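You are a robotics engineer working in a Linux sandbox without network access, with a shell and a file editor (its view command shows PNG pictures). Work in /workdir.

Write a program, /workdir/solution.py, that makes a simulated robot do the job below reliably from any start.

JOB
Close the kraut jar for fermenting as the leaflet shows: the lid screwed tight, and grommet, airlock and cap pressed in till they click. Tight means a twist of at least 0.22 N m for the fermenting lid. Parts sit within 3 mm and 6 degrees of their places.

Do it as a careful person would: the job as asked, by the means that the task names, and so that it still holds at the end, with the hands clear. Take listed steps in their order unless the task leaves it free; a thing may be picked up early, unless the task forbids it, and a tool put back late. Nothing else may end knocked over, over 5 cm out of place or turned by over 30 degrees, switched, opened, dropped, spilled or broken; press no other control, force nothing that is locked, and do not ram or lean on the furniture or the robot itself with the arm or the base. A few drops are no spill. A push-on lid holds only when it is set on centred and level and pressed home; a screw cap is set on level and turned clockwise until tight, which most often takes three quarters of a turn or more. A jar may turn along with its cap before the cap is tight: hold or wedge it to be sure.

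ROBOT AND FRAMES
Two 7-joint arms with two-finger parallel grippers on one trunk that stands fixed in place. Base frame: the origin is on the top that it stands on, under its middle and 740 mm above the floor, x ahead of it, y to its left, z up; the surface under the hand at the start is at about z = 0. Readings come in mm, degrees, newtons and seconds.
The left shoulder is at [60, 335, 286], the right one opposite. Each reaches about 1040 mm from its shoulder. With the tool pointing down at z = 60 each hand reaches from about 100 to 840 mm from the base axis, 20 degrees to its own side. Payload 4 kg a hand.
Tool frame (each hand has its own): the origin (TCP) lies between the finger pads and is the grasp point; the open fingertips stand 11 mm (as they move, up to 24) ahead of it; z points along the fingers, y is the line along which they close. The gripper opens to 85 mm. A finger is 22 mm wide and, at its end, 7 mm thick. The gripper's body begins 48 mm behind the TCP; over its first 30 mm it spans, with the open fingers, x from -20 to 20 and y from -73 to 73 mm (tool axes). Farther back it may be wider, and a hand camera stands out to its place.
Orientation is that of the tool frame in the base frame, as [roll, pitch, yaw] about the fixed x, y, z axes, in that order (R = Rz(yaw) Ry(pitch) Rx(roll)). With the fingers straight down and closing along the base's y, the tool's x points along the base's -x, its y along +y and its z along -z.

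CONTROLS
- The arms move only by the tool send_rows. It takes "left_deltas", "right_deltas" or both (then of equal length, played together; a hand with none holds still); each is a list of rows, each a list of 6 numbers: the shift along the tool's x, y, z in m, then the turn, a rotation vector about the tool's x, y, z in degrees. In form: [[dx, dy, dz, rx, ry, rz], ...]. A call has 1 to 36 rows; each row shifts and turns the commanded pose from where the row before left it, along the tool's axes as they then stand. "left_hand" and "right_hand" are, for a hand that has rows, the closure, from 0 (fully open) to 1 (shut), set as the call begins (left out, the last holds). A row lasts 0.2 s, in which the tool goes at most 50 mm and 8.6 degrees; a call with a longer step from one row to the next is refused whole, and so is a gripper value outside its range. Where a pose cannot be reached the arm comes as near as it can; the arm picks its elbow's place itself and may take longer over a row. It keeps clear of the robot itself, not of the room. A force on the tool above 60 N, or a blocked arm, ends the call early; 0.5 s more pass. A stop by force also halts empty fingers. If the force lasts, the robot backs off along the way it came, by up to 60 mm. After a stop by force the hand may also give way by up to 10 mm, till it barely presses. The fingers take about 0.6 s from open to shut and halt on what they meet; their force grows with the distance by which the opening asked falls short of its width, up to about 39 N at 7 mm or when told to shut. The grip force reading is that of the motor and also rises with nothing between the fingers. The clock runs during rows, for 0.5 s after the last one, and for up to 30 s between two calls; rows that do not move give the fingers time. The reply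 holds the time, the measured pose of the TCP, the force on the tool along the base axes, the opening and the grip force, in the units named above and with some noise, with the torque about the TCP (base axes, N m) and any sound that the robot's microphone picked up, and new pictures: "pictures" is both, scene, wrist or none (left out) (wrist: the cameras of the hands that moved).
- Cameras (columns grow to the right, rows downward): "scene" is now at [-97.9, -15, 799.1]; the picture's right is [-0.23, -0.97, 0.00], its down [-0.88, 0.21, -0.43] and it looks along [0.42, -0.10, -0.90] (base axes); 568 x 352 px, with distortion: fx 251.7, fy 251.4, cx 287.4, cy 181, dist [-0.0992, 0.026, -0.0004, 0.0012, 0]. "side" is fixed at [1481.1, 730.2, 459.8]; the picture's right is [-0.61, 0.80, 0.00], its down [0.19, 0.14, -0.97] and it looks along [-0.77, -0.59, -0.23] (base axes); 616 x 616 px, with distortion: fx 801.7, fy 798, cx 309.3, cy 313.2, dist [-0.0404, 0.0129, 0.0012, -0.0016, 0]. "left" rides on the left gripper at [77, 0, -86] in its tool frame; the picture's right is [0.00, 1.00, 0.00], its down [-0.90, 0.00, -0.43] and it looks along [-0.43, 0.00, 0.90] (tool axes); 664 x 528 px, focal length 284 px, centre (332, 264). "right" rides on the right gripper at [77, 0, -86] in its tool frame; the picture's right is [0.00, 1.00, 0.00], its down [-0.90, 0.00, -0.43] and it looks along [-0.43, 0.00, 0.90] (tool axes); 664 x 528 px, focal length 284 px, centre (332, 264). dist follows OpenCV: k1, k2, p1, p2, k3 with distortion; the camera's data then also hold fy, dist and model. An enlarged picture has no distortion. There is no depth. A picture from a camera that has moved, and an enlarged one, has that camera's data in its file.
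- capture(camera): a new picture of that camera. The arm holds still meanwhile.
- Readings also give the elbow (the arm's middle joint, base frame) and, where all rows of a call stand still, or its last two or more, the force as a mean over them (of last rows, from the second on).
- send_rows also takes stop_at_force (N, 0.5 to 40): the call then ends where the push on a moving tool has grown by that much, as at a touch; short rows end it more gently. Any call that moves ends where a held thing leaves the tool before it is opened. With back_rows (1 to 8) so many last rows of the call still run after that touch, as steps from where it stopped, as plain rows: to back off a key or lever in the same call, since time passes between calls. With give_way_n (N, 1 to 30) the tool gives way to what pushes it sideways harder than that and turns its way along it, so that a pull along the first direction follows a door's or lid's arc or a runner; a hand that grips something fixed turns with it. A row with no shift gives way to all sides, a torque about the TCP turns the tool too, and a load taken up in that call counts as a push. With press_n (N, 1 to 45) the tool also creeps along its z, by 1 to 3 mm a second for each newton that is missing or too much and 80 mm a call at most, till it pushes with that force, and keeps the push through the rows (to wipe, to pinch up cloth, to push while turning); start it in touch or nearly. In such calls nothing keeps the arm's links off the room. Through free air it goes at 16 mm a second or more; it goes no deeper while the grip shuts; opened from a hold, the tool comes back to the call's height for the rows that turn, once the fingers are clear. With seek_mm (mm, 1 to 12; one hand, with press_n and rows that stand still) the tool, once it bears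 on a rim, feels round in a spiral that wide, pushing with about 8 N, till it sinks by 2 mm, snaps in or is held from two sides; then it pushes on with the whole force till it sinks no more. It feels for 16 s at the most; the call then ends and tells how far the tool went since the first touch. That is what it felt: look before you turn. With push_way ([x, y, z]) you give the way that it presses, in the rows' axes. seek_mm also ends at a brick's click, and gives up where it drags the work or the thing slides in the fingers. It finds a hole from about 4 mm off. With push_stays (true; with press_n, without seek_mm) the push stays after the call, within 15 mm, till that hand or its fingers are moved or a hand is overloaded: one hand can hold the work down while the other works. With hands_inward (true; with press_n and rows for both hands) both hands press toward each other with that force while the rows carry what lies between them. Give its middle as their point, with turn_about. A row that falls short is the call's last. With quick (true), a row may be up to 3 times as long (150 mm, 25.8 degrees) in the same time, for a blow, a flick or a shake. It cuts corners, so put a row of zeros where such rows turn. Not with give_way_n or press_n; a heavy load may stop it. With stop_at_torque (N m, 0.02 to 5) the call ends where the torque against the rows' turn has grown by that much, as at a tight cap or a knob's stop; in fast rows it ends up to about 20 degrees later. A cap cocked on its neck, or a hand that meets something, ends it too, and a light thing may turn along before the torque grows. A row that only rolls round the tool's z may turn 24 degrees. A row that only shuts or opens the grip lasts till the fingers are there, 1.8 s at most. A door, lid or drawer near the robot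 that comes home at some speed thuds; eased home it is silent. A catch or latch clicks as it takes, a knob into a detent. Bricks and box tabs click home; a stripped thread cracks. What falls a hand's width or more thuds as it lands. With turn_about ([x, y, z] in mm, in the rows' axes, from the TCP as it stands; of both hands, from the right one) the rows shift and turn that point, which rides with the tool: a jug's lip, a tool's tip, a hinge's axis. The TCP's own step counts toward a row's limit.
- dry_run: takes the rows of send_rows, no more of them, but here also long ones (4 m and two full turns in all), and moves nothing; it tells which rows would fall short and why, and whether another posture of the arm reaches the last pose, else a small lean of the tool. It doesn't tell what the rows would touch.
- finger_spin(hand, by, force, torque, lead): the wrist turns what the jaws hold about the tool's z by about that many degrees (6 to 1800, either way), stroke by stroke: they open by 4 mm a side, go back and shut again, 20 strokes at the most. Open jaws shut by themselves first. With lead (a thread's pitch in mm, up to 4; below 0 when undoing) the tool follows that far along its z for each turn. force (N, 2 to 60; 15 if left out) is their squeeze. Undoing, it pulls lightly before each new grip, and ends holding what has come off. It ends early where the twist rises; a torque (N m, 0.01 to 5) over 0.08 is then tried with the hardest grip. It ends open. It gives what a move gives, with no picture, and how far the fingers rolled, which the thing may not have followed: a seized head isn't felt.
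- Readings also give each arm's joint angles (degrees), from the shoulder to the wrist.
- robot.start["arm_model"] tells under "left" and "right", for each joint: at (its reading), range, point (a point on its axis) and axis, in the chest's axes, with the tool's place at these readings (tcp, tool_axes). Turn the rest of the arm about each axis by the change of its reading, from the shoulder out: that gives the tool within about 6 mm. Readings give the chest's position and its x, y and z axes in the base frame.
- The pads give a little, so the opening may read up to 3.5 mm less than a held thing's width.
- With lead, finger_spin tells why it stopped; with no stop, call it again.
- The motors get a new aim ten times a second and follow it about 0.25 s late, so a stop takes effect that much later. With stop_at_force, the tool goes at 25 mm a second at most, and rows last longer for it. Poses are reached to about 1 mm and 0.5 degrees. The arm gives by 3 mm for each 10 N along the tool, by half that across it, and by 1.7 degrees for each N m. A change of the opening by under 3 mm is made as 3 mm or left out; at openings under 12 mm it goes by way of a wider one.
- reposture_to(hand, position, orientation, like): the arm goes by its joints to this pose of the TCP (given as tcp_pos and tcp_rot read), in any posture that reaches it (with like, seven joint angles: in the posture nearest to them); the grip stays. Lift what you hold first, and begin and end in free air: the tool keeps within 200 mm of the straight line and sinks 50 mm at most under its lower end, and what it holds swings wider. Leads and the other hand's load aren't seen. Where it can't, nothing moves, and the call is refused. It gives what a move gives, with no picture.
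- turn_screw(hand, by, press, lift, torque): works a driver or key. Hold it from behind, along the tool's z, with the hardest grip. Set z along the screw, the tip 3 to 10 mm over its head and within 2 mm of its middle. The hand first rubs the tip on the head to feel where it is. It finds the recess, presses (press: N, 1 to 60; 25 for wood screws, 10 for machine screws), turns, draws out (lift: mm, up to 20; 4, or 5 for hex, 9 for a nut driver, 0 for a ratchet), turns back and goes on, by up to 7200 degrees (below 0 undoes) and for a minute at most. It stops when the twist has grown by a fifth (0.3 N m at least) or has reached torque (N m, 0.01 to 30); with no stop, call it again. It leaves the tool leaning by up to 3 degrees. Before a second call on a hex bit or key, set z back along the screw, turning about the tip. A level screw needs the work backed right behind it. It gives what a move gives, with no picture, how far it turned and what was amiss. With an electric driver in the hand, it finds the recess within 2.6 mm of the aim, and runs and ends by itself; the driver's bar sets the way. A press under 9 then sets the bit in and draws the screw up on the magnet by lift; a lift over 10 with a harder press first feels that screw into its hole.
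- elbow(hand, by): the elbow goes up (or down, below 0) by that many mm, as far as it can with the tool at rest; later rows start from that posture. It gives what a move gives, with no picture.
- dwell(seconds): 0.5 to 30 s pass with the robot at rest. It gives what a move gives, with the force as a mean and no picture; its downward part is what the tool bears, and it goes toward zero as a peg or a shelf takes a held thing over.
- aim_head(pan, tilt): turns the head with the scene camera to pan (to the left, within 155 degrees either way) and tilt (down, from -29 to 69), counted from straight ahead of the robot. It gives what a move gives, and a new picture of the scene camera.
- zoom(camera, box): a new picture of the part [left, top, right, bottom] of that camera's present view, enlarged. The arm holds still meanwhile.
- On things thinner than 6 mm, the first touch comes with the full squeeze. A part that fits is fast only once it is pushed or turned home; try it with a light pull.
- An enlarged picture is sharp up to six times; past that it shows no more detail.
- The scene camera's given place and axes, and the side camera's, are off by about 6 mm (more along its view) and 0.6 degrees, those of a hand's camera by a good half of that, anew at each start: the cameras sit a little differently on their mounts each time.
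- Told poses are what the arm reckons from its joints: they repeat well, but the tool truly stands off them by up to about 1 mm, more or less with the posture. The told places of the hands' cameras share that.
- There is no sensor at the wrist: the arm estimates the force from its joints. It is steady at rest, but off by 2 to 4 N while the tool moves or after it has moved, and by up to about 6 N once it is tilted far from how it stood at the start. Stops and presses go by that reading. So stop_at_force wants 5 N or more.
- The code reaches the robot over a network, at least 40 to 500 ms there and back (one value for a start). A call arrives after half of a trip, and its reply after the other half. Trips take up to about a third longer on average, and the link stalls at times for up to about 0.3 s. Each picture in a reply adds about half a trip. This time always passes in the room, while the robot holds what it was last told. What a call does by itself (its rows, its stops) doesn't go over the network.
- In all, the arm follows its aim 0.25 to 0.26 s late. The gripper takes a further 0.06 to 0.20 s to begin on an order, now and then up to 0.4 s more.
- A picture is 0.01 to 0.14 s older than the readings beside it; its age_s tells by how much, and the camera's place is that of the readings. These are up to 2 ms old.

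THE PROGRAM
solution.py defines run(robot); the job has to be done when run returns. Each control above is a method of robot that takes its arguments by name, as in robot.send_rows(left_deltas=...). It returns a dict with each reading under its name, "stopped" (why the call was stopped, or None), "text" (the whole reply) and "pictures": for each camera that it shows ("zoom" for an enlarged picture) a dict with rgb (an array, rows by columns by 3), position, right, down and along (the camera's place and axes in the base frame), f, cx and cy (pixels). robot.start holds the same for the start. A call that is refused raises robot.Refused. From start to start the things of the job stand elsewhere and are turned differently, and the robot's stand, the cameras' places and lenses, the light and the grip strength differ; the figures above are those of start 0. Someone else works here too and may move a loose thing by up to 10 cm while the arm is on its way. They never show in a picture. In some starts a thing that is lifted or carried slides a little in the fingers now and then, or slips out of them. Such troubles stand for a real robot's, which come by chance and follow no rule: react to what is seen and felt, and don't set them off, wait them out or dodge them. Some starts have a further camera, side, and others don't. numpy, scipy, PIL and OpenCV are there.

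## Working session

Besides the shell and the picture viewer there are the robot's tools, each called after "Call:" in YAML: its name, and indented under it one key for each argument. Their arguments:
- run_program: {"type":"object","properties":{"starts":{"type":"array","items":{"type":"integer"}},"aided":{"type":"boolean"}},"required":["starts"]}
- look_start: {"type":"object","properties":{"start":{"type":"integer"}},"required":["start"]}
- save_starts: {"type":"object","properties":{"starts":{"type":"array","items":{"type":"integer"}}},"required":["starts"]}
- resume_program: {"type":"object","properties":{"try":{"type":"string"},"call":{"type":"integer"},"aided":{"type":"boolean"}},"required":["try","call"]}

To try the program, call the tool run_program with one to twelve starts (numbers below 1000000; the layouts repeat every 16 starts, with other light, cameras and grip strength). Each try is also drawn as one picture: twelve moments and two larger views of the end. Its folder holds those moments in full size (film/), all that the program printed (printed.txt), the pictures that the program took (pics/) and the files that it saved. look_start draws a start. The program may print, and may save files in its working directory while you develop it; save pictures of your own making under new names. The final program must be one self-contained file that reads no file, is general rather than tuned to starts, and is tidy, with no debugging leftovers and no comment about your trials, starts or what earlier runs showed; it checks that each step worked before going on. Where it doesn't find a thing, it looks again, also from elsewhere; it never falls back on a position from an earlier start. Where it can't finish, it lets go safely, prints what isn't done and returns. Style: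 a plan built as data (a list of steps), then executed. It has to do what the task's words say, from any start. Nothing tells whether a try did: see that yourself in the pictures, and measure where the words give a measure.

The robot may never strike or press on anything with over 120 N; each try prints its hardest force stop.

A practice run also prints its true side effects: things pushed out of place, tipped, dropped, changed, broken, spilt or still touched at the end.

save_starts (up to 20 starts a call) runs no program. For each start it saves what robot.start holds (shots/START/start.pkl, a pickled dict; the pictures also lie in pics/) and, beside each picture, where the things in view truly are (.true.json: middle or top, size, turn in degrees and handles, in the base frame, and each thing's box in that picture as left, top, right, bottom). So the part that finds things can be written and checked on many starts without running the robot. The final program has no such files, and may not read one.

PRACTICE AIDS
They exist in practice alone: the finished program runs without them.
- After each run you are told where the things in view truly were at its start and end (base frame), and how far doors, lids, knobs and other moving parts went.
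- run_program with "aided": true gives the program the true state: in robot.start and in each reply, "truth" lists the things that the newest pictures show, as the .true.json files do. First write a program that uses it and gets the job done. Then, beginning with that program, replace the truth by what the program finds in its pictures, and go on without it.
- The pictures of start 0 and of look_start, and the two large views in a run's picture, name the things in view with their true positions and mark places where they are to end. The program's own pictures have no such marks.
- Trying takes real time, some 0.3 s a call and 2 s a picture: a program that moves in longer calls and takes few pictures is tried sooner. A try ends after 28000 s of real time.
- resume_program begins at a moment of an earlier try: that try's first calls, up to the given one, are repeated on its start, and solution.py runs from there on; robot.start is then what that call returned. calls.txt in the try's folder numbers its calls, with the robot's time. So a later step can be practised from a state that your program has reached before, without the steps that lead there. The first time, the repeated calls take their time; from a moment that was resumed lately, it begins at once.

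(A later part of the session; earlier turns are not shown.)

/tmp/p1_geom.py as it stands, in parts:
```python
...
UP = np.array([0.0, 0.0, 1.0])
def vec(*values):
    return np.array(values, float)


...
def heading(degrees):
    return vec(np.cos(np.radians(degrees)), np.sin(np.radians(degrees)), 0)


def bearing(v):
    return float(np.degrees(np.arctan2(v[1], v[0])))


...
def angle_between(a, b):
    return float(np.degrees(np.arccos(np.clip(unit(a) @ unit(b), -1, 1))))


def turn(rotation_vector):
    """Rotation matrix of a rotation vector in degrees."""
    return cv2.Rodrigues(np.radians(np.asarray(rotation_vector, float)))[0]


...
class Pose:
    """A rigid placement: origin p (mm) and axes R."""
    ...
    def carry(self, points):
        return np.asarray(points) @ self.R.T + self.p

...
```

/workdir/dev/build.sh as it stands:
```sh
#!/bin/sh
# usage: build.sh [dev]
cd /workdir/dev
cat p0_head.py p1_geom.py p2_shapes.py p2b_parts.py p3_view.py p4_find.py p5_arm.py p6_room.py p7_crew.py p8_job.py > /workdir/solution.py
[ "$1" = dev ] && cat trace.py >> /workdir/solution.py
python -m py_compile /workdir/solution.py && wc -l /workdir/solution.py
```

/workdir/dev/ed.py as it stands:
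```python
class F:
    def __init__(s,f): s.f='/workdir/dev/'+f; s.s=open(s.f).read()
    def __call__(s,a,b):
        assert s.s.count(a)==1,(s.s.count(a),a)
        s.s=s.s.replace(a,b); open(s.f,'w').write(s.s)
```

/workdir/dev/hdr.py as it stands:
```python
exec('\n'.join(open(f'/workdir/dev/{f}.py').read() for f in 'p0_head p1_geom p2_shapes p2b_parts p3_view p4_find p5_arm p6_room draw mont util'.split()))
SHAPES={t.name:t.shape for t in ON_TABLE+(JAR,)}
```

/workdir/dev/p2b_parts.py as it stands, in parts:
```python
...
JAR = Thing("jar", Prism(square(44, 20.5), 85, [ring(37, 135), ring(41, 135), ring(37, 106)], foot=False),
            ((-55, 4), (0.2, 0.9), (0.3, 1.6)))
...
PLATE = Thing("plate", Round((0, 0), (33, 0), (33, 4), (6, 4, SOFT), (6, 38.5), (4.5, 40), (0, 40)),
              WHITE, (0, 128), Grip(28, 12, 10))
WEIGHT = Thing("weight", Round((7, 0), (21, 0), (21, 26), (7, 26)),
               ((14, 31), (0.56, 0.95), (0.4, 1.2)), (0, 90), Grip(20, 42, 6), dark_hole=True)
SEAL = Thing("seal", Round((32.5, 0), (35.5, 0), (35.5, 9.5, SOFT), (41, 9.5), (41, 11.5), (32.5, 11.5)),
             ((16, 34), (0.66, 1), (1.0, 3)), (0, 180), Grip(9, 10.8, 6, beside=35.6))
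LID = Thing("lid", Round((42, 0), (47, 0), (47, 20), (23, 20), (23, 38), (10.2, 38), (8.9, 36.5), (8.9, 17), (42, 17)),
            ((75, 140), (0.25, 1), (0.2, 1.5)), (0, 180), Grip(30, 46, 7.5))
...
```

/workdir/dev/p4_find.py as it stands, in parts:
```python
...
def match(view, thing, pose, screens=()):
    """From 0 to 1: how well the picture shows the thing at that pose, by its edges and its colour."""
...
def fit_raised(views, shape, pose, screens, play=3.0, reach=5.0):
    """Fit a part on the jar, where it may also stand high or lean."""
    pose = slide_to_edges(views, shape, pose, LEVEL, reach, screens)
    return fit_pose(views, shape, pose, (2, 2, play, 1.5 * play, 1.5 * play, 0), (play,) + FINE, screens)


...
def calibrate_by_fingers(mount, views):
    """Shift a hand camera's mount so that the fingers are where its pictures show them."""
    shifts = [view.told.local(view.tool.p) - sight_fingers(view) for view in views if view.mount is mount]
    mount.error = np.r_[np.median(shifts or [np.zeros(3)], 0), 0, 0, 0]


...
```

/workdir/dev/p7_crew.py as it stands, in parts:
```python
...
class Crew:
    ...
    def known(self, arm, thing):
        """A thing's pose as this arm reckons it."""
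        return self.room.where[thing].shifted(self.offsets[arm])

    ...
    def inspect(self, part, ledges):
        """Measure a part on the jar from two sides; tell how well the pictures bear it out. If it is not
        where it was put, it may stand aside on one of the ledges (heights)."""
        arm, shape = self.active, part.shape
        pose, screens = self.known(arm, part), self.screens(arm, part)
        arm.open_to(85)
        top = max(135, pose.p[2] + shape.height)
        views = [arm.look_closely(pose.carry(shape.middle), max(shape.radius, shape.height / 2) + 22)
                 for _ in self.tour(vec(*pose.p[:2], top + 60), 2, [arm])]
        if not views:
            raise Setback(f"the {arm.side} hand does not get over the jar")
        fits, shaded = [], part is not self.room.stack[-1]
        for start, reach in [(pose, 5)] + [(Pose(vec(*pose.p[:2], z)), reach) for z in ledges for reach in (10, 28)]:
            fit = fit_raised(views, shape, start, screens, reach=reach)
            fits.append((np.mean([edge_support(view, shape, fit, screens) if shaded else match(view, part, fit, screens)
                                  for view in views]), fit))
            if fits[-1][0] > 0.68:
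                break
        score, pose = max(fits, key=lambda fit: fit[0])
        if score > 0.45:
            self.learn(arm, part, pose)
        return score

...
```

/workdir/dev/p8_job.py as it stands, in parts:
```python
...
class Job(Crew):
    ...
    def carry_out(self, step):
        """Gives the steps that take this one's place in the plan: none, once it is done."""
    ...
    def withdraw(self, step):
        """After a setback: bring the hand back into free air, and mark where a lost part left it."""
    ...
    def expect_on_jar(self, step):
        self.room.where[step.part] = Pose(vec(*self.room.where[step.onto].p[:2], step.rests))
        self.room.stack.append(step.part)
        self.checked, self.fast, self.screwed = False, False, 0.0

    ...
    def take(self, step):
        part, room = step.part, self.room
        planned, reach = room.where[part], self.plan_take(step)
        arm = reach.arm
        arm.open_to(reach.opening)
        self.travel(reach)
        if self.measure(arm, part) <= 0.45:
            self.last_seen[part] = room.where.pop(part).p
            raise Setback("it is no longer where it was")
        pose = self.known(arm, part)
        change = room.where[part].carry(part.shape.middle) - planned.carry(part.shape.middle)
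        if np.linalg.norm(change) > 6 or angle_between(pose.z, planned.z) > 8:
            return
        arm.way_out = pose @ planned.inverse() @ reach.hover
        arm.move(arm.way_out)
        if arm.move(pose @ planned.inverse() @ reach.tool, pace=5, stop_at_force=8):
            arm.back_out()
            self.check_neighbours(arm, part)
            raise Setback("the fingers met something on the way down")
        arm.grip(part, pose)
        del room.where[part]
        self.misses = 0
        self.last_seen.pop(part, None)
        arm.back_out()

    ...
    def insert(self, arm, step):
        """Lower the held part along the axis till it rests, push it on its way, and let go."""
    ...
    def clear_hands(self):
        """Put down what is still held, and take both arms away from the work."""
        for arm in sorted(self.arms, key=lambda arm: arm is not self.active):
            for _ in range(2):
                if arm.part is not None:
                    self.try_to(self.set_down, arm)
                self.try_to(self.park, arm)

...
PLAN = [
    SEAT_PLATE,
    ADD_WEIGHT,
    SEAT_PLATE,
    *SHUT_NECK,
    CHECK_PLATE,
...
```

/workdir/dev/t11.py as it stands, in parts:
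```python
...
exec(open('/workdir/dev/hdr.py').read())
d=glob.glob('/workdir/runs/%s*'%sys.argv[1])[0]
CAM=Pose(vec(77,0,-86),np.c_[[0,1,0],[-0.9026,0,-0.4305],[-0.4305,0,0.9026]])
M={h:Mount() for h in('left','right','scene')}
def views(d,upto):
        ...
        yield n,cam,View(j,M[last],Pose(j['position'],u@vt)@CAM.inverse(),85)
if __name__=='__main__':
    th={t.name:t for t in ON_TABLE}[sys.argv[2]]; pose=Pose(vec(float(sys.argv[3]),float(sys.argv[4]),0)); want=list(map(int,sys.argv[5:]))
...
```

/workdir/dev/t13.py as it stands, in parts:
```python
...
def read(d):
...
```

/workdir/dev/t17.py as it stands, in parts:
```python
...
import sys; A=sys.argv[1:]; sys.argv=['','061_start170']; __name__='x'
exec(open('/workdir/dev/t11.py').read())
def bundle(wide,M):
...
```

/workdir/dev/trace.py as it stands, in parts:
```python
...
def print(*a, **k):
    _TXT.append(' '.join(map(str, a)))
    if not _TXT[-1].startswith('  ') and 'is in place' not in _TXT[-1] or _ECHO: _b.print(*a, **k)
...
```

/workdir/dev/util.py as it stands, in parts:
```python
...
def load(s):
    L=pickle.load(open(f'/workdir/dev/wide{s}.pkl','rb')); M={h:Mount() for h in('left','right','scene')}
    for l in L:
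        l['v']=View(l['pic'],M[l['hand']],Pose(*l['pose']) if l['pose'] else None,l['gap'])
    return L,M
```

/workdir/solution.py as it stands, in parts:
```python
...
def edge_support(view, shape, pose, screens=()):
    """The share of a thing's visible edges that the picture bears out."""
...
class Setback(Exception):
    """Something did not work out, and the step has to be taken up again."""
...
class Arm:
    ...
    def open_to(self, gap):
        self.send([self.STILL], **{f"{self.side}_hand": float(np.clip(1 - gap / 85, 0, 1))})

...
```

```bash
cd /workdir && cat > dev/t20.py <<'E'
exec(open('/workdir/dev/t11.py').read().split("if __name__")[0].replace("d=glob.glob('/workdir/runs/%s*'%sys.argv[1])[0]","d='/workdir/runs/079_start210'"))
import time
V=list(views(d,214))
wide=[v for n,c,v in V if c=='right' and n<70]
calibrate_by_fingers(M['right'],wide); print(M['right'].error)
vs=[v for n,c,v in V if n in(206,208)]
jar=Pose(vec(404,-107,0),turn(UP*45))
screens=[(JAR.shape,jar),(PLATE.shape,Pose(vec(405,-108,85))),(WEIGHT.shape,Pose(vec(405,-108,89))),(SEAL.shape,Pose(vec(405,-108,126)))]
shape=LID.shape
def go(tag,start,reach):
    t=time.time(); fit=fit_raised(vs,shape,start,screens,reach=reach)
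    s=np.mean([match(v,LID,fit,screens) for v in vs])
    print(tag,'%.2f'%s,fit.carry(shape.middle).round(1),'tilt %.1f dir %.0f'%(angle_between(fit.z,UP),bearing(fit.z)),'%.2fs'%(time.time()-t)); return s,fit
for z in(128,122,138):
    for r in(10,28): go(('level',z,r),Pose(vec(404,-107,z)),r)
for tilt in (15,25):
  for yaw in range(0,360,60):
    go((tilt,yaw),Pose(vec(404,-107,131),turn(heading(yaw)*tilt)),28)
E
python dev/t20.py
```

```text
[-0.91  0.3  -2.13  0.    0.    0.  ]
('level', 128, 10) 0.33 [400.2 -95.7 148. ] tilt 1.1 dir -1 0.18s
('level', 128, 28) 0.33 [400.1 -95.8 148.3] tilt 0.5 dir -31 0.19s
('level', 122, 10) 0.32 [400.  -95.7 141.6] tilt 1.0 dir 149 0.18s
('level', 122, 28) 0.36 [400.1 -95.8 138.6] tilt 4.0 dir 124 0.18s
('level', 138, 10) 0.35 [399.9 -96.3 158. ] tilt 3.4 dir -100 0.18s
('level', 138, 28) 0.34 [399.8 -95.3 156. ] tilt 1.7 dir 115 0.19s
(15, 0) 0.29 [401.4 -99.4 149.1] tilt 14.6 dir -80 0.19s
(15, 60) 0.32 [402.2 -97.5 150. ] tilt 15.3 dir -23 0.19s
(15, 120) 0.38 [400.7 -94.6 149. ] tilt 10.7 dir 42 0.18s
(15, 180) 0.61 [399.2 -93.  150.3] tilt 19.9 dir 107 0.17s
(15, 240) 0.50 [398.7 -92.5 150.6] tilt 19.6 dir 114 0.17s
(15, 300) 0.32 [397.9 -97.9 151.3] tilt 16.4 dir -136 0.18s
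(25, 0) 0.30 [400.  -86.7 149.3] tilt 24.8 dir -87 0.18s
(25, 60) 0.28 [404.5 -99.2 149.4] tilt 26.0 dir -26 0.18s
(25, 120) 0.35 [401.5 -94.3 147. ] tilt 25.2 dir 35 0.17s
(25, 180) 0.58 [399.2 -93.1 149.7] tilt 19.7 dir 105 0.18s
(25, 240) 0.47 [402.9 -91.8 150.4] tilt 24.3 dir 143 0.17s
(25, 300) 0.31 [398.5 -98.9 148.1] tilt 23.7 dir -147 0.19s
```

```bash
cd /workdir; grep -n "" runs/079_start219/calls.txt | sed -n '112,200p' | awk '{printf "%s %s %s | ", $1,$2,$4}'; echo; ls runs/079_start219/pics | grep png | tr '\n' ' '
```

```text
112:112 279.3 send_rows | 113:113 280.4 send_rows | 114:114 281.4 send_rows | 115:115 282.7 send_rows | 116:116 283.6 reposture_to | 117:117 283.8 zoom | 118:118 289.2 reposture_to | 119:119 289.4 zoom | 120:120 291.6 send_rows | 121:121 294.8 reposture_to | 122:122 297.9 reposture_to | 123:123 298.1 zoom | 124:124 299.1 send_rows | 125:125 303.2 send_rows | 126:126 304.4 send_rows | 127:127 305.7 send_rows | 128:128 307.9 reposture_to | 129:129 309.4 reposture_to | 130:130 309.5 zoom | 131:131 310.7 send_rows | 132:132 312.0 send_rows | 133:133 312.1 zoom | 134:134 313.1 send_rows | 135:135 314.6 send_rows | 136:136 315.7 send_rows | 137:137 316.7 reposture_to | 138:138 316.8 zoom | 139:139 317.8 send_rows | 140:140 319.1 send_rows | 141:141 319.2 zoom | 142:142 320.4 send_rows | 143:143 321.9 send_rows | 144:144 322.9 send_rows | 145:145 323.8 reposture_to | 146:146 324.0 zoom | 147:147 325.0 send_rows | 148:148 326.3 send_rows | 149:149 326.4 zoom | 150:150 327.6 send_rows | 151:151 329.0 send_rows | 152:152 330.0 send_rows | 153:153 331.0 reposture_to | 154:154 331.1 zoom | 155:155 332.1 send_rows | 156:156 333.3 send_rows | 157:157 333.5 zoom | 158:158 334.7 send_rows | 159:159 336.0 send_rows | 160:160 337.0 send_rows | 161:161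 337.2 zoom | 162:162 338.9 reposture_to | 163:163 341.0 reposture_to | 164:164 342.7 send_rows | 165:165 345.9 reposture_to | 166:166 347.4 reposture_to | 167:167 349.2 reposture_to | 168:168 349.4 capture | 169:169 354.9 reposture_to | 170:170 355.0 capture | 171:171 365.0 reposture_to | 172:172 365.1 capture | 173:173 368.1 reposture_to | 174:174 368.2 zoom | 175:175 373.7 reposture_to | 176:176 373.8 zoom | 177:177 379.3 reposture_to | 178:178 379.5 zoom | 179:179 382.6 send_rows | 180:180 387.4 reposture_to | 181:181 390.4 reposture_to | 182:182 390.6 zoom | 183:183 391.6 send_rows | 184:184 395.6 send_rows | 185:185 396.9 send_rows | 186:186 398.1 send_rows | 187:187 400.3 reposture_to | 188:188 401.7 reposture_to | 189:189 401.9 zoom | 190:190 402.8 send_rows | 191:191 404.1 send_rows | 192:192 404.2 zoom | 193:193 405.4 send_rows | 194:194 407.5 send_rows | 195:195 408.5 send_rows | 196:196 409.6 send_rows | 197:197 411.0 send_rows | 198:198 412.3 reposture_to | 199:199 412.4 zoom | 200:200 417.9 reposture_to | 
000_left.png 000_right.png 000_scene.png 000_side.png 005_right.png 009_left.png 010_scene.png 013_right.png 016_right.png 019_right.png 022_right.png 027_left.png 030_left.png 033_left.png 036_left.png 038_left.png 039_zoom.png 042_left.png 043_zoom.png 046_left.png 047_zoom.png 052_right.png 053_zoom.png 056_right.png 057_zoom.png 060_right.png 061_zoom.png 065_zoom.png 074_zoom.png 077_zoom.png 085_zoom.png 088_zoom.png 094_zoom.png 102_zoom.png 104_zoom.png 107_zoom.png 115_zoom.png 117_zoom.png 120_zoom.png 123_zoom.png 132_zoom.png 135_zoom.png 145_zoom.png 147_zoom.png 152_zoom.png 159_zoom.png 162_zoom.png 168_zoom.png 171_zoom.png 176_zoom.png 179_zoom.png 184_zoom.png 188_zoom.png 192_zoom.png 199_left.png 202_left.png 204_left.png 206_zoom.png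 209_zoom.png 211_zoom.png 215_zoom.png 223_zoom.png 226_zoom.png 233_zoom.png 236_zoom.png 251_zoom.png 253_zoom.png 256_zoom.png 258_zoom.png 268_zoom.png 270_zoom.png 274_zoom.png 282_zoom.png 284_zoom.png 287_zoom.png 290_zoom.png 297_zoom.png 299_zoom.png 315_zoom.png 317_zoom.png 321_zoom.png 324_zoom.png 327_zoom.png 331_zoom.png 335_zoom.png 342_zoom.png 344_zoom.png 347_zoom.png 355_zoom.png 357_zoom.png 369_zoom.png 371_zoom.png 376_zoom.png 385_zoom.png 387_zoom.png 390_zoom.png 400_zoom.png 402_zoom.png 421_zoom.png 423_zoom.png 427_zoom.png 434_zoom.png 436_zoom.png 439_zoom.png 447_zoom.png 449_zoom.png 453_zoom.png 461_zoom.png 463_zoom.png 466_zoom.png 474_zoom.png 476_zoom.png 492_zoom.png 494_zoom.png 
```

View /workdir/runs/079_start219/film.png

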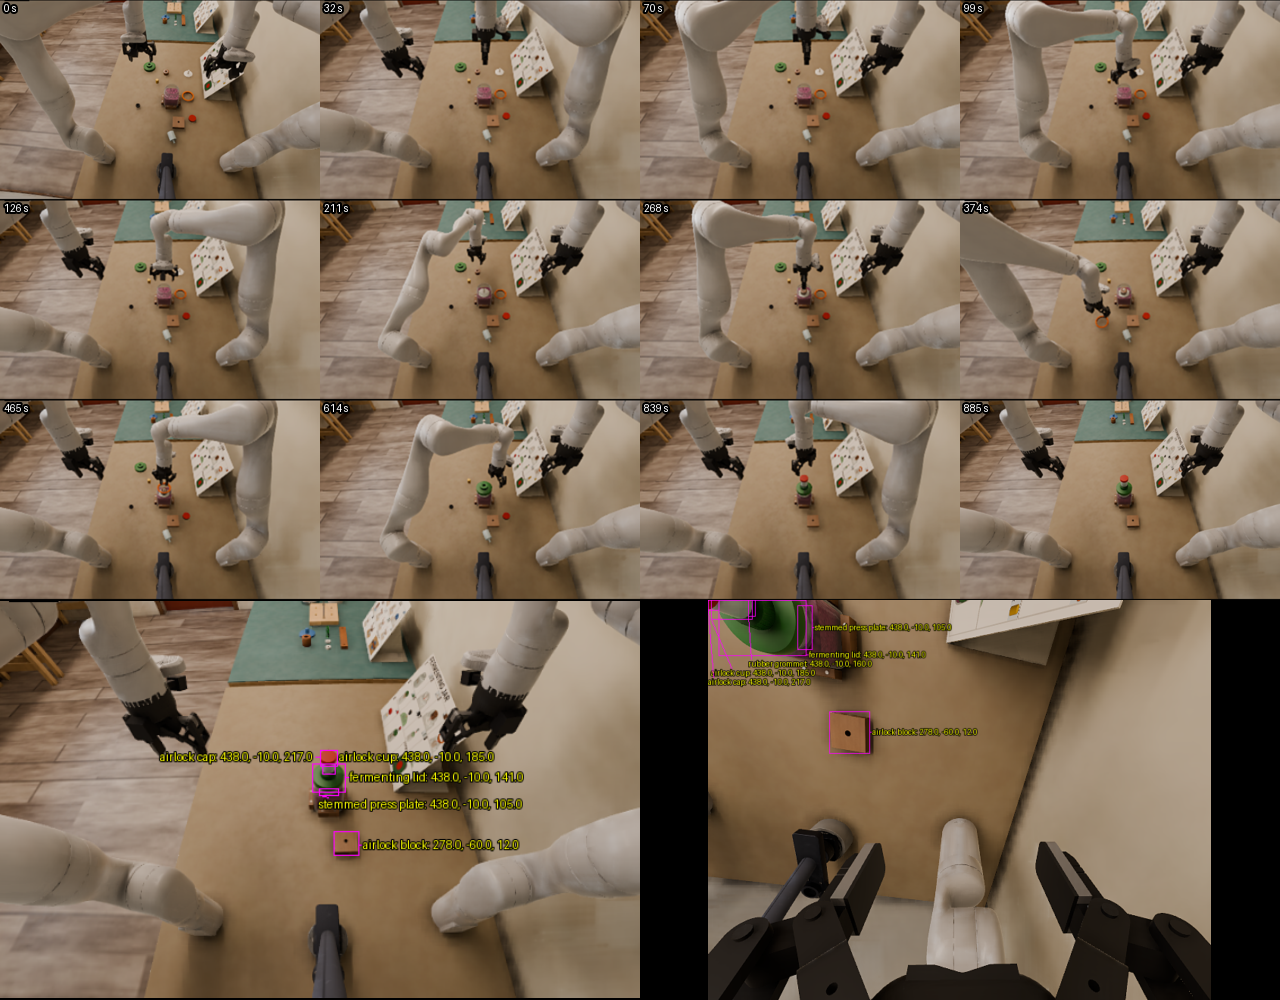

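```bash
cd /workdir && python - <<'E'
import cv2,numpy as np,json
d='runs/079_start219/pics/'
fs=['152','159','162','188','192','226']
ims=[cv2.putText(cv2.resize(cv2.imread(d+f+'_zoom.png'),(480,382)),f,(5,20),0,0.7,(255,255,255),2) for f in fs]
cv2.imwrite('/tmp/m219.png',np.vstack([np.hstack(ims[:3]),np.hstack(ims[3:])]))
for f in ['159','162','171','179','188','226']: 
    j=json.load(open(d+f+'_zoom.json')); print(f,j['position'],j['right'],j['along'])
E
grep -h "in hand seal" runs/07[04]_*/trace.txt | cut -c1-120 | head -30; grep -l "seal: it stands" runs/0[4-7]*/printed.txt
```

```text
159 [521.0, -23.5, 293.9] [0.2573, -0.9663, -0.001] [-0.4182, -0.1103, -0.9016]
162 [523.9, -31.6, 248.8] [0.2569, -0.9636, -0.073] [-0.4384, -0.049, -0.8974]
171 [523.0, -30.5, 249.5] [0.265, -0.9615, -0.0719] [-0.4336, -0.0523, -0.8996]
179 [523.7, -30.2, 250.0] [0.2651, -0.9615, -0.0721] [-0.4337, -0.0521, -0.8995]
188 [523.3, -31.0, 249.1] [0.2641, -0.9615, -0.076] [-0.4372, -0.0491, -0.898]
226 [522.3, -2.0, 257.4] [0.4986, -0.8668, -0.0035] [-0.3725, -0.2106, -0.9039]
  #124 t283 in hand seal 0.91 slid [0.4 0.6 0.2] tipped [ 0. -0.  0.] gap 10.5
  #127 t285 in hand seal 0.91 slid [-0.1 -0.4  0.1] tipped [ 0. -0. -0.] gap 10.5
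  #139 t342 in hand seal 0.87 slid [-0.3 -0.3  0.2] tipped [ 0.  0. -0.] gap 10.4
  #142 t345 in hand seal 0.87 slid [ 0.2  0.1 -0. ] tipped [-0.  0.  0.] gap 10.4
  #115 t302 in hand seal 0.88 slid [ 2.3 -0.2 -0.4] tipped [ 0. -0.  0.] gap 10.8
  #118 t305 in hand seal 0.90 slid [-0.4  0.2  0. ] tipped [-0. -0. -0.] gap 10.8
  #112 t282 in hand seal 0.87 slid [ 1.  -0.6 -0.4] tipped [ 0. -0. -0.] gap 9.9
  #115 t285 in hand seal 0.85 slid [-0.   0.3 -0.5] tipped [-0. -0.  0.] gap 9.9
  #125 t328 in hand seal 0.83 slid [-1.1 -1.8  0.3] tipped [ 0. -0. -0.] gap 10.9
  #128 t331 in hand seal 0.88 slid [ 0.2  0.3 -0. ] tipped [ 0. -0. -0.] gap 10.9
  #134 t309 in hand seal 0.92 slid [-1.   0.8 -0. ] tipped [ 0. -0. -0.] gap 10.8
  #137 t312 in hand seal 0.91 slid [0.  0.1 0.2] tipped [-0.  0. -0.] gap 10.8
  #117 t275 in hand seal 0.85 slid [-1.9  0.7  0.3] tipped [-0. -0.  0.] gap 10.8
  #120 t277 in hand seal 0.91 slid [ 0.1 -0.2 -0.2] tipped [-0. -0.  0.] gap 10.8
  #111 t299 in hand seal 0.84 slid [ 0.  -0.3  1.1] tipped [ 0. -0. -0.] gap 10.3
  #114 t303 in hand seal 0.87 slid [ 0.1  0.2 -0.6] tipped [ 0. -0.  0.] gap 10.3
  #118 t301 in hand seal 0.86 slid [ 0.2 -1.1 -1. ] tipped [-2.8 -0.   0.2] gap 9.9
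  #121 t303 in hand seal 0.84 slid [0.3 0.4 0. ] tipped [-0. -0.  0.] gap 9.9
  #109 t258 in hand seal 0.87 slid [-0.3 -0.5  1.7] tipped [-1.8 -0.2 -0.1] gap 10.8
  #112 t260 in hand seal 0.88 slid [-0.3  0.  -0.1] tipped [ 0.  0. -0.] gap 10.8
  #185 t418 in hand seal 0.77 slid [ 0.4 -0.1 -3.2] tipped [4.1 1.5 0. ] gap 10.9
  #188 t421 in hand seal 0.84 slid [ 0.3  0.4 -0.3] tipped [-0. -0. -0.] gap 10.9
  #193 t426 in hand seal 0.89 slid [ 0.1 -0.4 -0. ] tipped [0. 0. 0.] gap 10.9
  #196 t428 in hand seal 0.86 slid [-0.1  0.2  0.1] tipped [-0.  0.  0.] gap 10.9
  #201 t432 in hand seal 0.85 slid [0.1 0.1 0.1] tipped [0. 0. 0.] gap 10.9
  #204 t434 in hand seal 0.86 slid [-0.4 -0.1 -0.4] tipped [-0. -0. -0.] gap 10.9
  #123 t301 in hand seal 0.94 slid [ 1.9 -0.1 -1.7] tipped [ 0. -0.  0.] gap 10.1
  #126 t304 in hand seal 0.95 slid [-0.4  0.7 -0.1] tipped [-0. -0.  0.] gap 10.1
  #148 t348 in hand seal 0.85 slid [-0.7  1.5  0.2] tipped [-0. -0.  0.] gap 10.8
  #151 t350 in hand seal 0.86 slid [0.6 0.2 0.5] tipped [-0. -0. -0.] gap 10.8
runs/070_start196/printed.txt
runs/079_start219/printed.txt
```

View /tmp/m219.png

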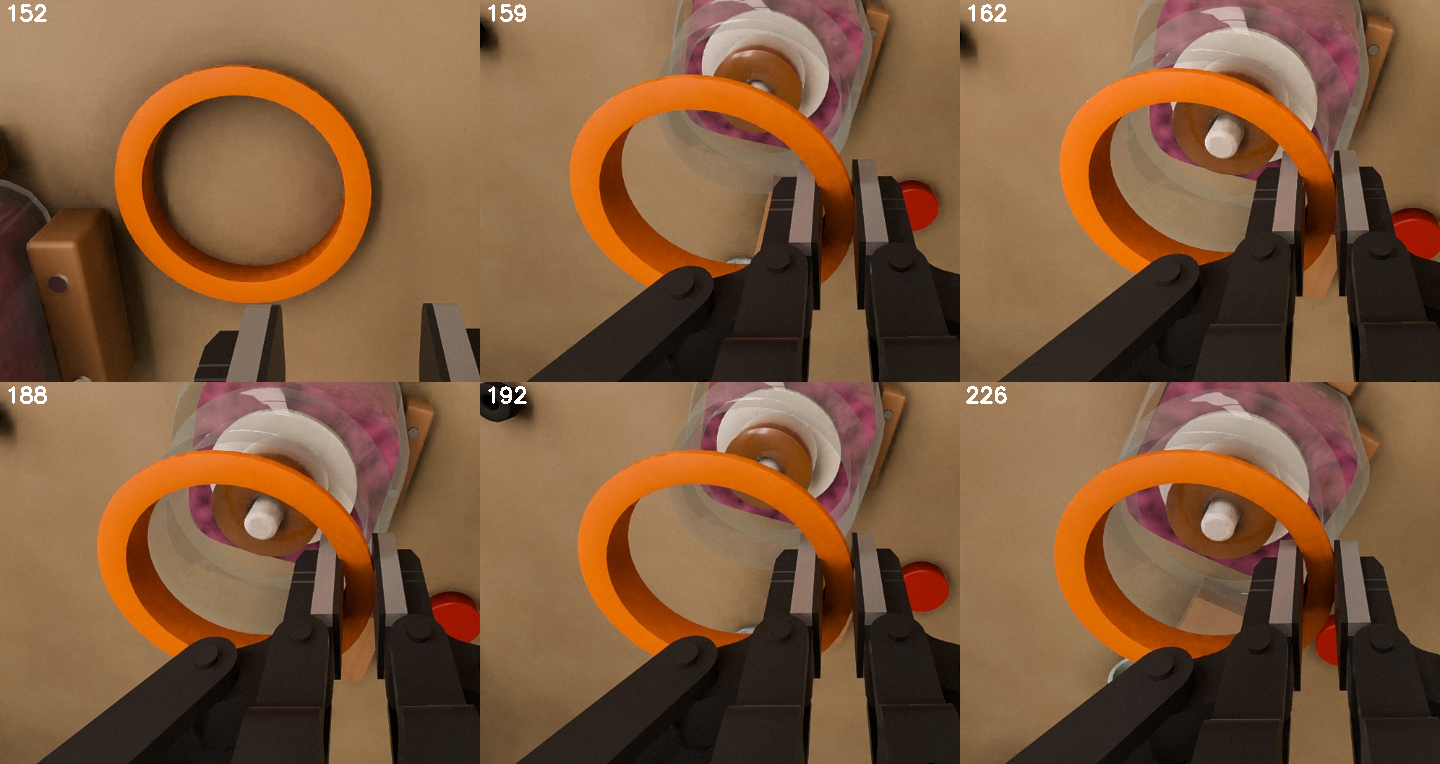

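```bash
cd /workdir && python - <<'E'
import sys; sys.path.insert(0,'dev')
from ed import F
f=F('p7_crew.py')
f("""        where it was put, it may stand aside on one of the ledges (heights).\"\"\"
""","""        where it was put, it may stand aside on one of the ledges (heights), or lie tipped between them.\"\"\"
        def rated(start, reach):
            fit = fit_raised(views, shape, start, screens, reach=reach)
            return np.mean([edge_support(view, shape, fit, screens) if shaded else match(view, part, fit, screens)
                            for view in views]), fit

""")
f("""        pose, screens = self.known(arm, part), self.screens(arm, part)
        arm.open_to(85)
        top =""","""        pose, screens, shaded = self.known(arm, part), self.screens(arm, part), part is not self.room.stack[-1]
        arm.open_to(85)
        top =""")
f("""        fits, shaded = [], part is not self.room.stack[-1]
        for start, reach in [(pose, 5)] + [(Pose(vec(*pose.p[:2], z)), reach) for z in ledges for reach in (10, 28)]:
            fit = fit_raised(views, shape, start, screens, reach=reach)
            fits.append((np.mean([edge_support(view, shape, fit, screens) if shaded else match(view, part, fit, screens)
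                                  for view in views]), fit))
            if fits[-1][0] > 0.68:
                break
        score, pose = max(fits, key=lambda fit: fit[0])
""","""        level = [(Pose(vec(*pose.p[:2], z)), reach, 0.68) for z in ledges for reach in (10, 28)]
        tipped = [(Pose(vec(*pose.p[:2], np.mean(ledges)), turn(heading(yaw) * tilt)), 28, 0.55)
                  for tilt in (15, 28) for yaw in range(0, 360, 45) if not shaded]
        score, pose = rated(pose, 5)
        for start, reach, good_enough in level + tipped:
            if score <= good_enough:
                score, pose = max((score, pose), rated(start, reach), key=lambda fit: fit[0])
""")
f=F('p8_job.py')
f("""            self.last_seen[part] = room.where.pop(part).p
            raise Setback("it is no longer where it was")
""","""            self.last_seen[part] = room.where.pop(part).p
            if planned.p[2] > 60:
                self.expect_on_jar(step)
            raise Setback("it is no longer where it was")
""")
E
sh dev/build.sh dev
```

```text
2123 /workdir/solution.py
```

Call:
run_program:
  starts: [210]
  aided: true

```text
start 210: the program ran to its end; ended at 1195 s after 523 calls; force stops 0; side effects: none; picture: runs/080_start210/film.png
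truly, at the start (base frame, mm): stemmed press plate middle [156.0, -2.0, 20.0], turned -41.0 degrees; stoneware weight middle [255.0, -212.0, 13.0], turned -164.0 degrees; lip seal middle [392.0, 104.0, 6.0], turned 79.0 degrees; airlock bell middle [363.0, -13.0, 16.0], turned 103.0 degrees; fermenting lid middle [167.0, 173.0, 19.0], turned -111.0 degrees; rubber grommet middle [614.0, -91.0, 10.0], turned 88.0 degrees; airlock cup middle [662.0, -370.0, 19.0], turned 147.0 degrees; airlock cap middle [516.0, -11.0, 7.0], turned -49.0 degrees; fermenting jar leaflet middle [447.0, 310.0, 133.0], turned -44.0 degrees; square kraut jar middle [404.0, -107.0, 68.0], turned -45.0 degrees; airlock block middle [553.0, -185.0, 12.0], turned -45.0 degrees
truly, at the end (base frame, mm): stemmed press plate middle [404.0, -106.0, 105.0], turned -85.0 degrees; stoneware weight middle [404.0, -106.0, 102.0], turned -149.0 degrees; lip seal middle [405.0, -108.0, 132.0], turned 66.0 degrees; airlock bell middle [404.0, -107.0, 201.0], turned 76.0 degrees; fermenting lid middle [405.0, -107.0, 141.0], turned 12.0 degrees; rubber grommet middle [405.0, -107.0, 160.0], turned 87.0 degrees; airlock cup middle [405.0, -107.0, 185.0], turned 157.0 degrees; airlock cap middle [405.0, -107.0, 217.0], turned -46.0 degrees; fermenting jar leaflet middle [447.0, 310.0, 133.0], turned -44.0 degrees; square kraut jar middle [405.0, -107.0, 68.0], turned -44.0 degrees
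lid: the lid left the fingers
the plate is 3.0 mm off the middle, so the lid comes off again
the jar is closed
calls 524 robot t 1194.4 cpu 58 heard [(396, 'snap'), (447, 'snap'), (514, 'snap')]
```

```bash
cd /workdir && grep -n -A32 "plan lid" runs/080_start210/trace.txt | head -60 | cut -c1-200
```

```text
72:  #161 t367 plan lid right cost 3 lean 0 open 64 [ 78.  37.  -0.  88.   0.  55. -18.]
73-  #167 t379 measure right lid 0.89 [166.7 173.4   0. ] tilt 0.0 change [4.5 3.2 0. ]
74-  #170 t386 grip lid 45.7 46.7 [166.8 173.6  44.8] [-0.1 -0.1 44.8]
75-     #171 send_rows [166.5, 173.3, 129.6] F [-0.1, 0.9, 0.6] gap 19.4   stopped in row 3 (right hand): the held thing left the tool; the commanded pose is now the
76-lid: the lid left the fingers
77-  #191 t450 make sure lid [186.9 193.6  19. ] [188.5 194.4   0. ] tilt 0.0
78:  #191 t450 plan lid right cost 16 lean 15 open 64 [ 77.  30.  -0. 104.   1.  30.  -2.]
79-  #196 t463 measure right lid 0.89 [187.6 193.4   0. ] tilt 0.0 change [-0.1 -0.8  0. ]
80-  #199 t470 grip lid 46.1 47.0 [187.6 192.   46.5] [-10.9  -0.1  45.2]
81-  #204 t477 in hand lid 0.86 slid [-1.  -0.7  0.7] tipped [-0. -0. -0.] gap 46.1
82-  #206 t479 measure right seal 0.80 [ 404.2 -106.6  125.7] tilt 0.9 change [ 0.1  0.6 -0.2]
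83-  #209 t482 in hand lid 0.86 slid [ 0.2  0.5 -0.2] tipped [-0.  0. -0.] gap 46.1 seat [0. 0. 0.]
84-  #212 TRUTH jar 405,-107,68 weight 404,-106,102
85-  #218 t497 inspect lid 0.85 [ 403.8 -106.6  127.4] tilt 0.3 from jar [-0.   0.6]
86-  #222 TRUTH plate 402,-105,105 weight 402,-104,102
87-     #224 finger_spin [404.0, -107.2, 171.9] F [-0.2, -0.5, -0.1] gap 68.0  90.0 
88-  #227 TRUTH jar 404,-108,68 plate 402,-106,105 weight 402,-105,102
89-     #227 finger_spin [404.1, -107.2, 167.8] F [0.2, 0.2, 0.5] gap 68.0  452.0 the twist at the wrist rose to the torque asked for
90-  #234 t577 inspect lid 0.86 [ 403.4 -107.2  120.9] tilt 0.1 from jar [-0.4  0. ]
91-the lid is in place
92-  #241 t588 under lid plate [-2.2  2. ]
93-the plate is 3.0 mm off the middle, so the lid comes off again
94-  #246 TRUTH plate 401,-105,105 weight 401,-105,102
95-  #248 TRUTH jar 404,-107,68 plate 402,-105,105 weight 402,-105,102
96-     #248 finger_spin [404.7, -107.5, 168.3] F [0.2, 1.2, 0.9] gap 68.8  -180.0 
97-     #251 finger_spin [404.0, -108.1, 172.5] F [-0.9, 0.7, -0.4] gap 68.0  -401.0 the twist at the wrist rose to the torque asked for
98-  #252 t675 grip lid 46.4 46.6 [ 404.  -108.1  172.6] [ 0.   0.  45.6]
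99-  #263 t687 in hand lid 0.86 slid [ 0.8 -0.4  0.7] tipped [ 0.  0. -0.] gap 46.4
100-  #267 t693 in hand lid 0.88 slid [-0.4  0.6 -0.8] tipped [0. 0. 0.] gap 46.4
101-  #272 t702 set down
102-  #278 t713 inspect seal 0.89 [ 403.7 -107.8  125.4] tilt 0.7 from jar [-0.2 -0.6]
103-     #283 send_rows press 9 [404.2, -107.6, 154.9] F [-1.1, -0.2, 9.5] gap 68.0   
104-     #284 send_rows press 18 [403.9, -107.5, 154.3] F [-2.2, -1.3, 19.4] gap 68.8   
105-     #285 send_rows press 10.799999999999999 [404.1, -107.7, 154.6] F [-1.6, -0.6, 11.8] gap 68.0   
106-     #286 send_rows press 6 [404.1, -107.7, 154.8] F [-0.4, 0.2, 7.3] gap 67.7   
107-     #287 send_rows [404.1, -107.3, 199.4] F [-0.8, 0.3, 0.8] gap 67.3   stopped in row 2 (right hand): the held thing left the tool; the commanded pose is now the
108-  #293 t740 inspect seal 0.80 [ 403.9 -108.   125.6] tilt 0.7 from jar [ 0.  -0.9]
109-the seal is in place
110-  #298 t749 inspect plate 0.75 [ 401.  -104.5   84.5] tilt 0.1 from jar [-2.8  2.7]
--
114:  #309 t767 plan lid right cost 2 lean 0 open 64 [ 66.  27.  -0. 108.  -0.  45.   9.]
115-  #313 t776 measure right lid 0.76 [224.9  50.5   0. ] tilt 0.0 change [-0.1  0.5  0. ]
116-  #316 t783 grip lid 45.7 46.2 [224.7  50.9  44.7] [-0.4 -0.1 44.7]
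117-  #320 t788 in hand lid 0.85 slid [-0.2 -0.6  0.4] tipped [ 0. -0.  0.] gap 45.7
118-  #322 t790 measure right seal 0.88 [ 403.4 -107.3  125.5] tilt 0.7 change [-0.5  0.8 -0.1]
119-  #325 t793 in hand lid 0.79 slid [-0.2  0.1  0.7] tipped [ 0.3 -0.2 -0. ] gap 45.7 seat [0. 0. 0.]
120-  #328 TRUTH jar 405,-108,68
121-  #334 t807 inspect lid 0.72 [ 403.9 -107.   127.8] tilt 0.5 from jar [0.  0.1]
122-  #338 TRUTH jar 404,-108,68 plate 403,-106,105 weight 403,-106,102
123-     #340 finger_spin [404.2, -108.7, 172.3] F [-2.3, 0.7, -0.8] gap 67.7  90.0 
124-  #343 TRUTH jar 404,-107,68
125-     #343 finger_spin [404.2, -107.2, 167.3] F [-1.3, 1.1, -0.4] gap 68.0  452.0 the twist at the wrist rose to the torque asked for
126-  #350 t887 inspect lid 0.87 [ 403.7 -107.1  121.1] tilt 0.1 from jar [-0.1  0.1]
127-the lid is in place
128-  #357 t898 under lid plate [-1.1  1.4]
129-the plate is in place
130-  #363 t907 under lid weight [-1.   1.6]
131-the weight is in place
132-  #363 t907 plan grommet right cost 2 lean 0 open 46 [24. 49.  0. 65. -0. 65.  6.]
133-  #366 t912 measure right grommet 0.92 [613.6 -91.1   0. ] tilt 0.0 change [ 0.3 -1.7  0. ]
```

```bash
cd /workdir && cat > /tmp/b5.py <<'E'
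def probe(job,robot):
    job.room.where.pop(LID,None)
    left=list(PLAN[5:8])
    job.withdraw(left[0])
    try:
        while left: left[:1]=job.carry_out(left[0])
    except Stuck as e: print(e)
    job.clear_hands()
E
python dev/mkresume.py 080_start210 161 /tmp/b5.py
```

```text
2123 /workdir/solution.py
```

Call:
resume_program:
  try: "079_start210"
  call: 170
  aided: true

```text
start 210: the program ran to its end; ended at 674 s after 95 calls; force stops 0; side effects: none; picture: runs/081_start210/film.png
truly, at the start (base frame, mm): stemmed press plate middle [156.0, -2.0, 20.0], turned -41.0 degrees; stoneware weight middle [255.0, -212.0, 13.0], turned -164.0 degrees; lip seal middle [392.0, 104.0, 6.0], turned 79.0 degrees; airlock bell middle [363.0, -13.0, 16.0], turned 103.0 degrees; fermenting lid middle [167.0, 173.0, 19.0], turned -111.0 degrees; rubber grommet middle [614.0, -91.0, 10.0], turned 88.0 degrees; airlock cup middle [662.0, -370.0, 19.0], turned 147.0 degrees; airlock cap middle [516.0, -11.0, 7.0], turned -49.0 degrees; fermenting jar leaflet middle [447.0, 310.0, 133.0], turned -44.0 degrees; square kraut jar middle [404.0, -107.0, 68.0], turned -45.0 degrees; airlock block middle [553.0, -185.0, 12.0], turned -45.0 degrees
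truly, at the end (base frame, mm): stemmed press plate middle [406.0, -108.0, 105.0], turned -25.0 degrees; stoneware weight middle [406.0, -107.0, 102.0], turned -147.0 degrees; lip seal middle [405.0, -108.0, 132.0], turned 64.0 degrees; airlock bell middle [363.0, -13.0, 16.0], turned 103.0 degrees; fermenting lid middle [399.0, -92.0, 150.0], turned -155.0 degrees; rubber grommet middle [614.0, -91.0, 10.0], turned 88.0 degrees; airlock cup middle [662.0, -370.0, 19.0], turned 147.0 degrees; airlock cap middle [516.0, -11.0, 7.0], turned -49.0 degrees; fermenting jar leaflet middle [447.0, 310.0, 133.0], turned -44.0 degrees; square kraut jar middle [404.0, -107.0, 68.0], turned -45.0 degrees
the lid is not to be found
calls 96 robot t 673.9 cpu 11 heard []
```

```bash
cd /workdir && cat runs/081_start210/trace.txt | cut -c1-200; python - <<'E'
import pickle
L=pickle.load(open('/workdir/runs/081_start210/rec.pkl','rb'))
for i,(n,k,r) in enumerate(L[:8]):
    print(i,n,{a:b for a,b in k.items() if 'deltas' not in a},r if isinstance(r,str) else (r.get('right_tcp_pos'),r.get('right_finger_gap'),r.get('stopped')))
E
cat dev/state_080_start210_161.txt | python -c "
import sys; s=eval(sys.stdin.read()); print(s['stack'],s['active'],{k:[round(x) for x in v[0]] for k,v in s['where'].items()})"
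```

```text
  #1 TRUTH jar 404,-107,68 plate 406,-108,105 weight 406,-107,102
  #60 t556 make sure lid [367.1 -90.1  19. ] False
  #76 t611 make sure lid [599.3 -65.1  19. ] False
the lid is not to be found
0 start {} ([403.5, -107.6, 227.3], 0.0, 'stopped (right hand): the held thing left the tool; the commanded pose is now the measured one')
1 capture {'camera': 'right'} (None, None, None)
2 capture {'camera': 'left'} (None, None, None)
3 send_rows {'left_hand': 0.0} ([403.4, -107.5, 227.4], 0.0, None)
4 reposture_to {'hand': 'left', 'position': [301.0, 286.2, 290.0], 'orientation': [-180.0, -0.0, 0.0], 'like': [10.28182182620884, -7.090306324564864, 0.0, 116.36707036632453, -0.0013709404950930093, 70.71949061893378, -10.271094656189547]} ([403.4, -107.5, 227.4], 0.0, None)
5 capture {'camera': 'left'} (None, None, None)
6 reposture_to {'hand': 'left', 'position': [301.0, 286.2, 290.0], 'orientation': [-180.0, -0.0, -90.00000000000001], 'like': [10.28182182620884, -7.090306324564864, 0.0, 116.36707036632453, -0.003967768100949343, 70.72453005006082, 79.72976785459184]} ([403.4, -107.5, 227.4], 0.0, None)
7 capture {'camera': 'left'} (None, None, None)
['jar', 'plate', 'weight', 'seal'] left {'jar': [405, -107, 0], 'leaflet': [377, 246, 0], 'lid': [163, 170, 0], 'cap': [515, -10, 0], 'bell': [363, -12, 0], 'cup': [635, -387, 19], 'grommet': [614, -89, 0], 'block': [554, -183, 0], 'plate': [404, -106, 85], 'weight': [404, -106, 89], 'seal': [405, -107, 126]}
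```

```bash
cd /workdir && sed -i 's/    job.room.where.pop(LID,None)/    job.room.where.pop(LID,None); job.active=job.arms[0]/' /tmp/b5.py && python dev/mkresume.py 080_start210 161 /tmp/b5.py
```

```text
2123 /workdir/solution.py
```

Call:
resume_program:
  try: "079_start210"
  call: 170
  aided: true

```text
start 210: the program ran to its end; ended at 499 s after 37 calls; force stops 0; side effects: none; picture: runs/082_start210/film.png
truly, at the start (base frame, mm): stemmed press plate middle [156.0, -2.0, 20.0], turned -41.0 degrees; stoneware weight middle [255.0, -212.0, 13.0], turned -164.0 degrees; lip seal middle [392.0, 104.0, 6.0], turned 79.0 degrees; airlock bell middle [363.0, -13.0, 16.0], turned 103.0 degrees; fermenting lid middle [167.0, 173.0, 19.0], turned -111.0 degrees; rubber grommet middle [614.0, -91.0, 10.0], turned 88.0 degrees; airlock cup middle [662.0, -370.0, 19.0], turned 147.0 degrees; airlock cap middle [516.0, -11.0, 7.0], turned -49.0 degrees; fermenting jar leaflet middle [447.0, 310.0, 133.0], turned -44.0 degrees; square kraut jar middle [404.0, -107.0, 68.0], turned -45.0 degrees; airlock block middle [553.0, -185.0, 12.0], turned -45.0 degrees
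truly, at the end (base frame, mm): stemmed press plate middle [405.0, -107.0, 105.0], turned -24.0 degrees; stoneware weight middle [405.0, -107.0, 102.0], turned -147.0 degrees; lip seal middle [405.0, -108.0, 132.0], turned 65.0 degrees; airlock bell middle [363.0, -13.0, 16.0], turned 103.0 degrees; fermenting lid middle [404.0, -108.0, 141.0], turned 20.0 degrees; rubber grommet middle [614.0, -91.0, 10.0], turned 88.0 degrees; airlock cup middle [662.0, -370.0, 19.0], turned 147.0 degrees; airlock cap middle [516.0, -11.0, 7.0], turned -49.0 degrees; fermenting jar leaflet middle [447.0, 310.0, 133.0], turned -44.0 degrees; square kraut jar middle [404.0, -108.0, 68.0], turned -45.0 degrees
calls 38 robot t 499.1 cpu 2 heard []
```

```bash
cd /workdir && cat runs/082_start210/trace.txt | cut -c1-200; python - <<'E'
import cv2,numpy as np,glob
fs=sorted(glob.glob('/workdir/runs/082_start210/pics/*zoom.png'))[:6]
ims=[cv2.putText(cv2.resize(cv2.imread(f),(420,334)),f[-12:],(5,20),0,0.6,(255,255,255),2) for f in fs]
cv2.imwrite('/tmp/m.png',np.vstack([np.hstack(ims[:3]),np.hstack(ims[3:])]))
E
```

```text
  #1 TRUTH jar 404,-107,68 plate 406,-108,105 weight 406,-107,102
  #3 TRUTH plate 405,-107,105 weight 405,-107,102
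  #7 t395 inspect lid 0.80 [ 403.4 -107.1  127.4] tilt 0.3 from jar [-0.4  0. ]
     #13 finger_spin [403.9, -107.9, 172.5] F [-1.4, 0.4, -0.6] gap 68.0  90.0 
  #16 TRUTH jar 404,-108,68
     #16 finger_spin [403.9, -107.6, 167.9] F [-0.4, 1.3, 0.4] gap 68.8  452.0 the twist at the wrist rose to the torque asked for
  #23 t476 inspect lid 0.85 [ 403.4 -107.7  120.9] tilt 0.1 from jar [-0.4 -0.5]
the lid is in place
  #30 t487 under lid plate [1.1 0.7]
the plate is in place
  #36 t496 under lid weight [1.2 1.2]
the weight is in place
```

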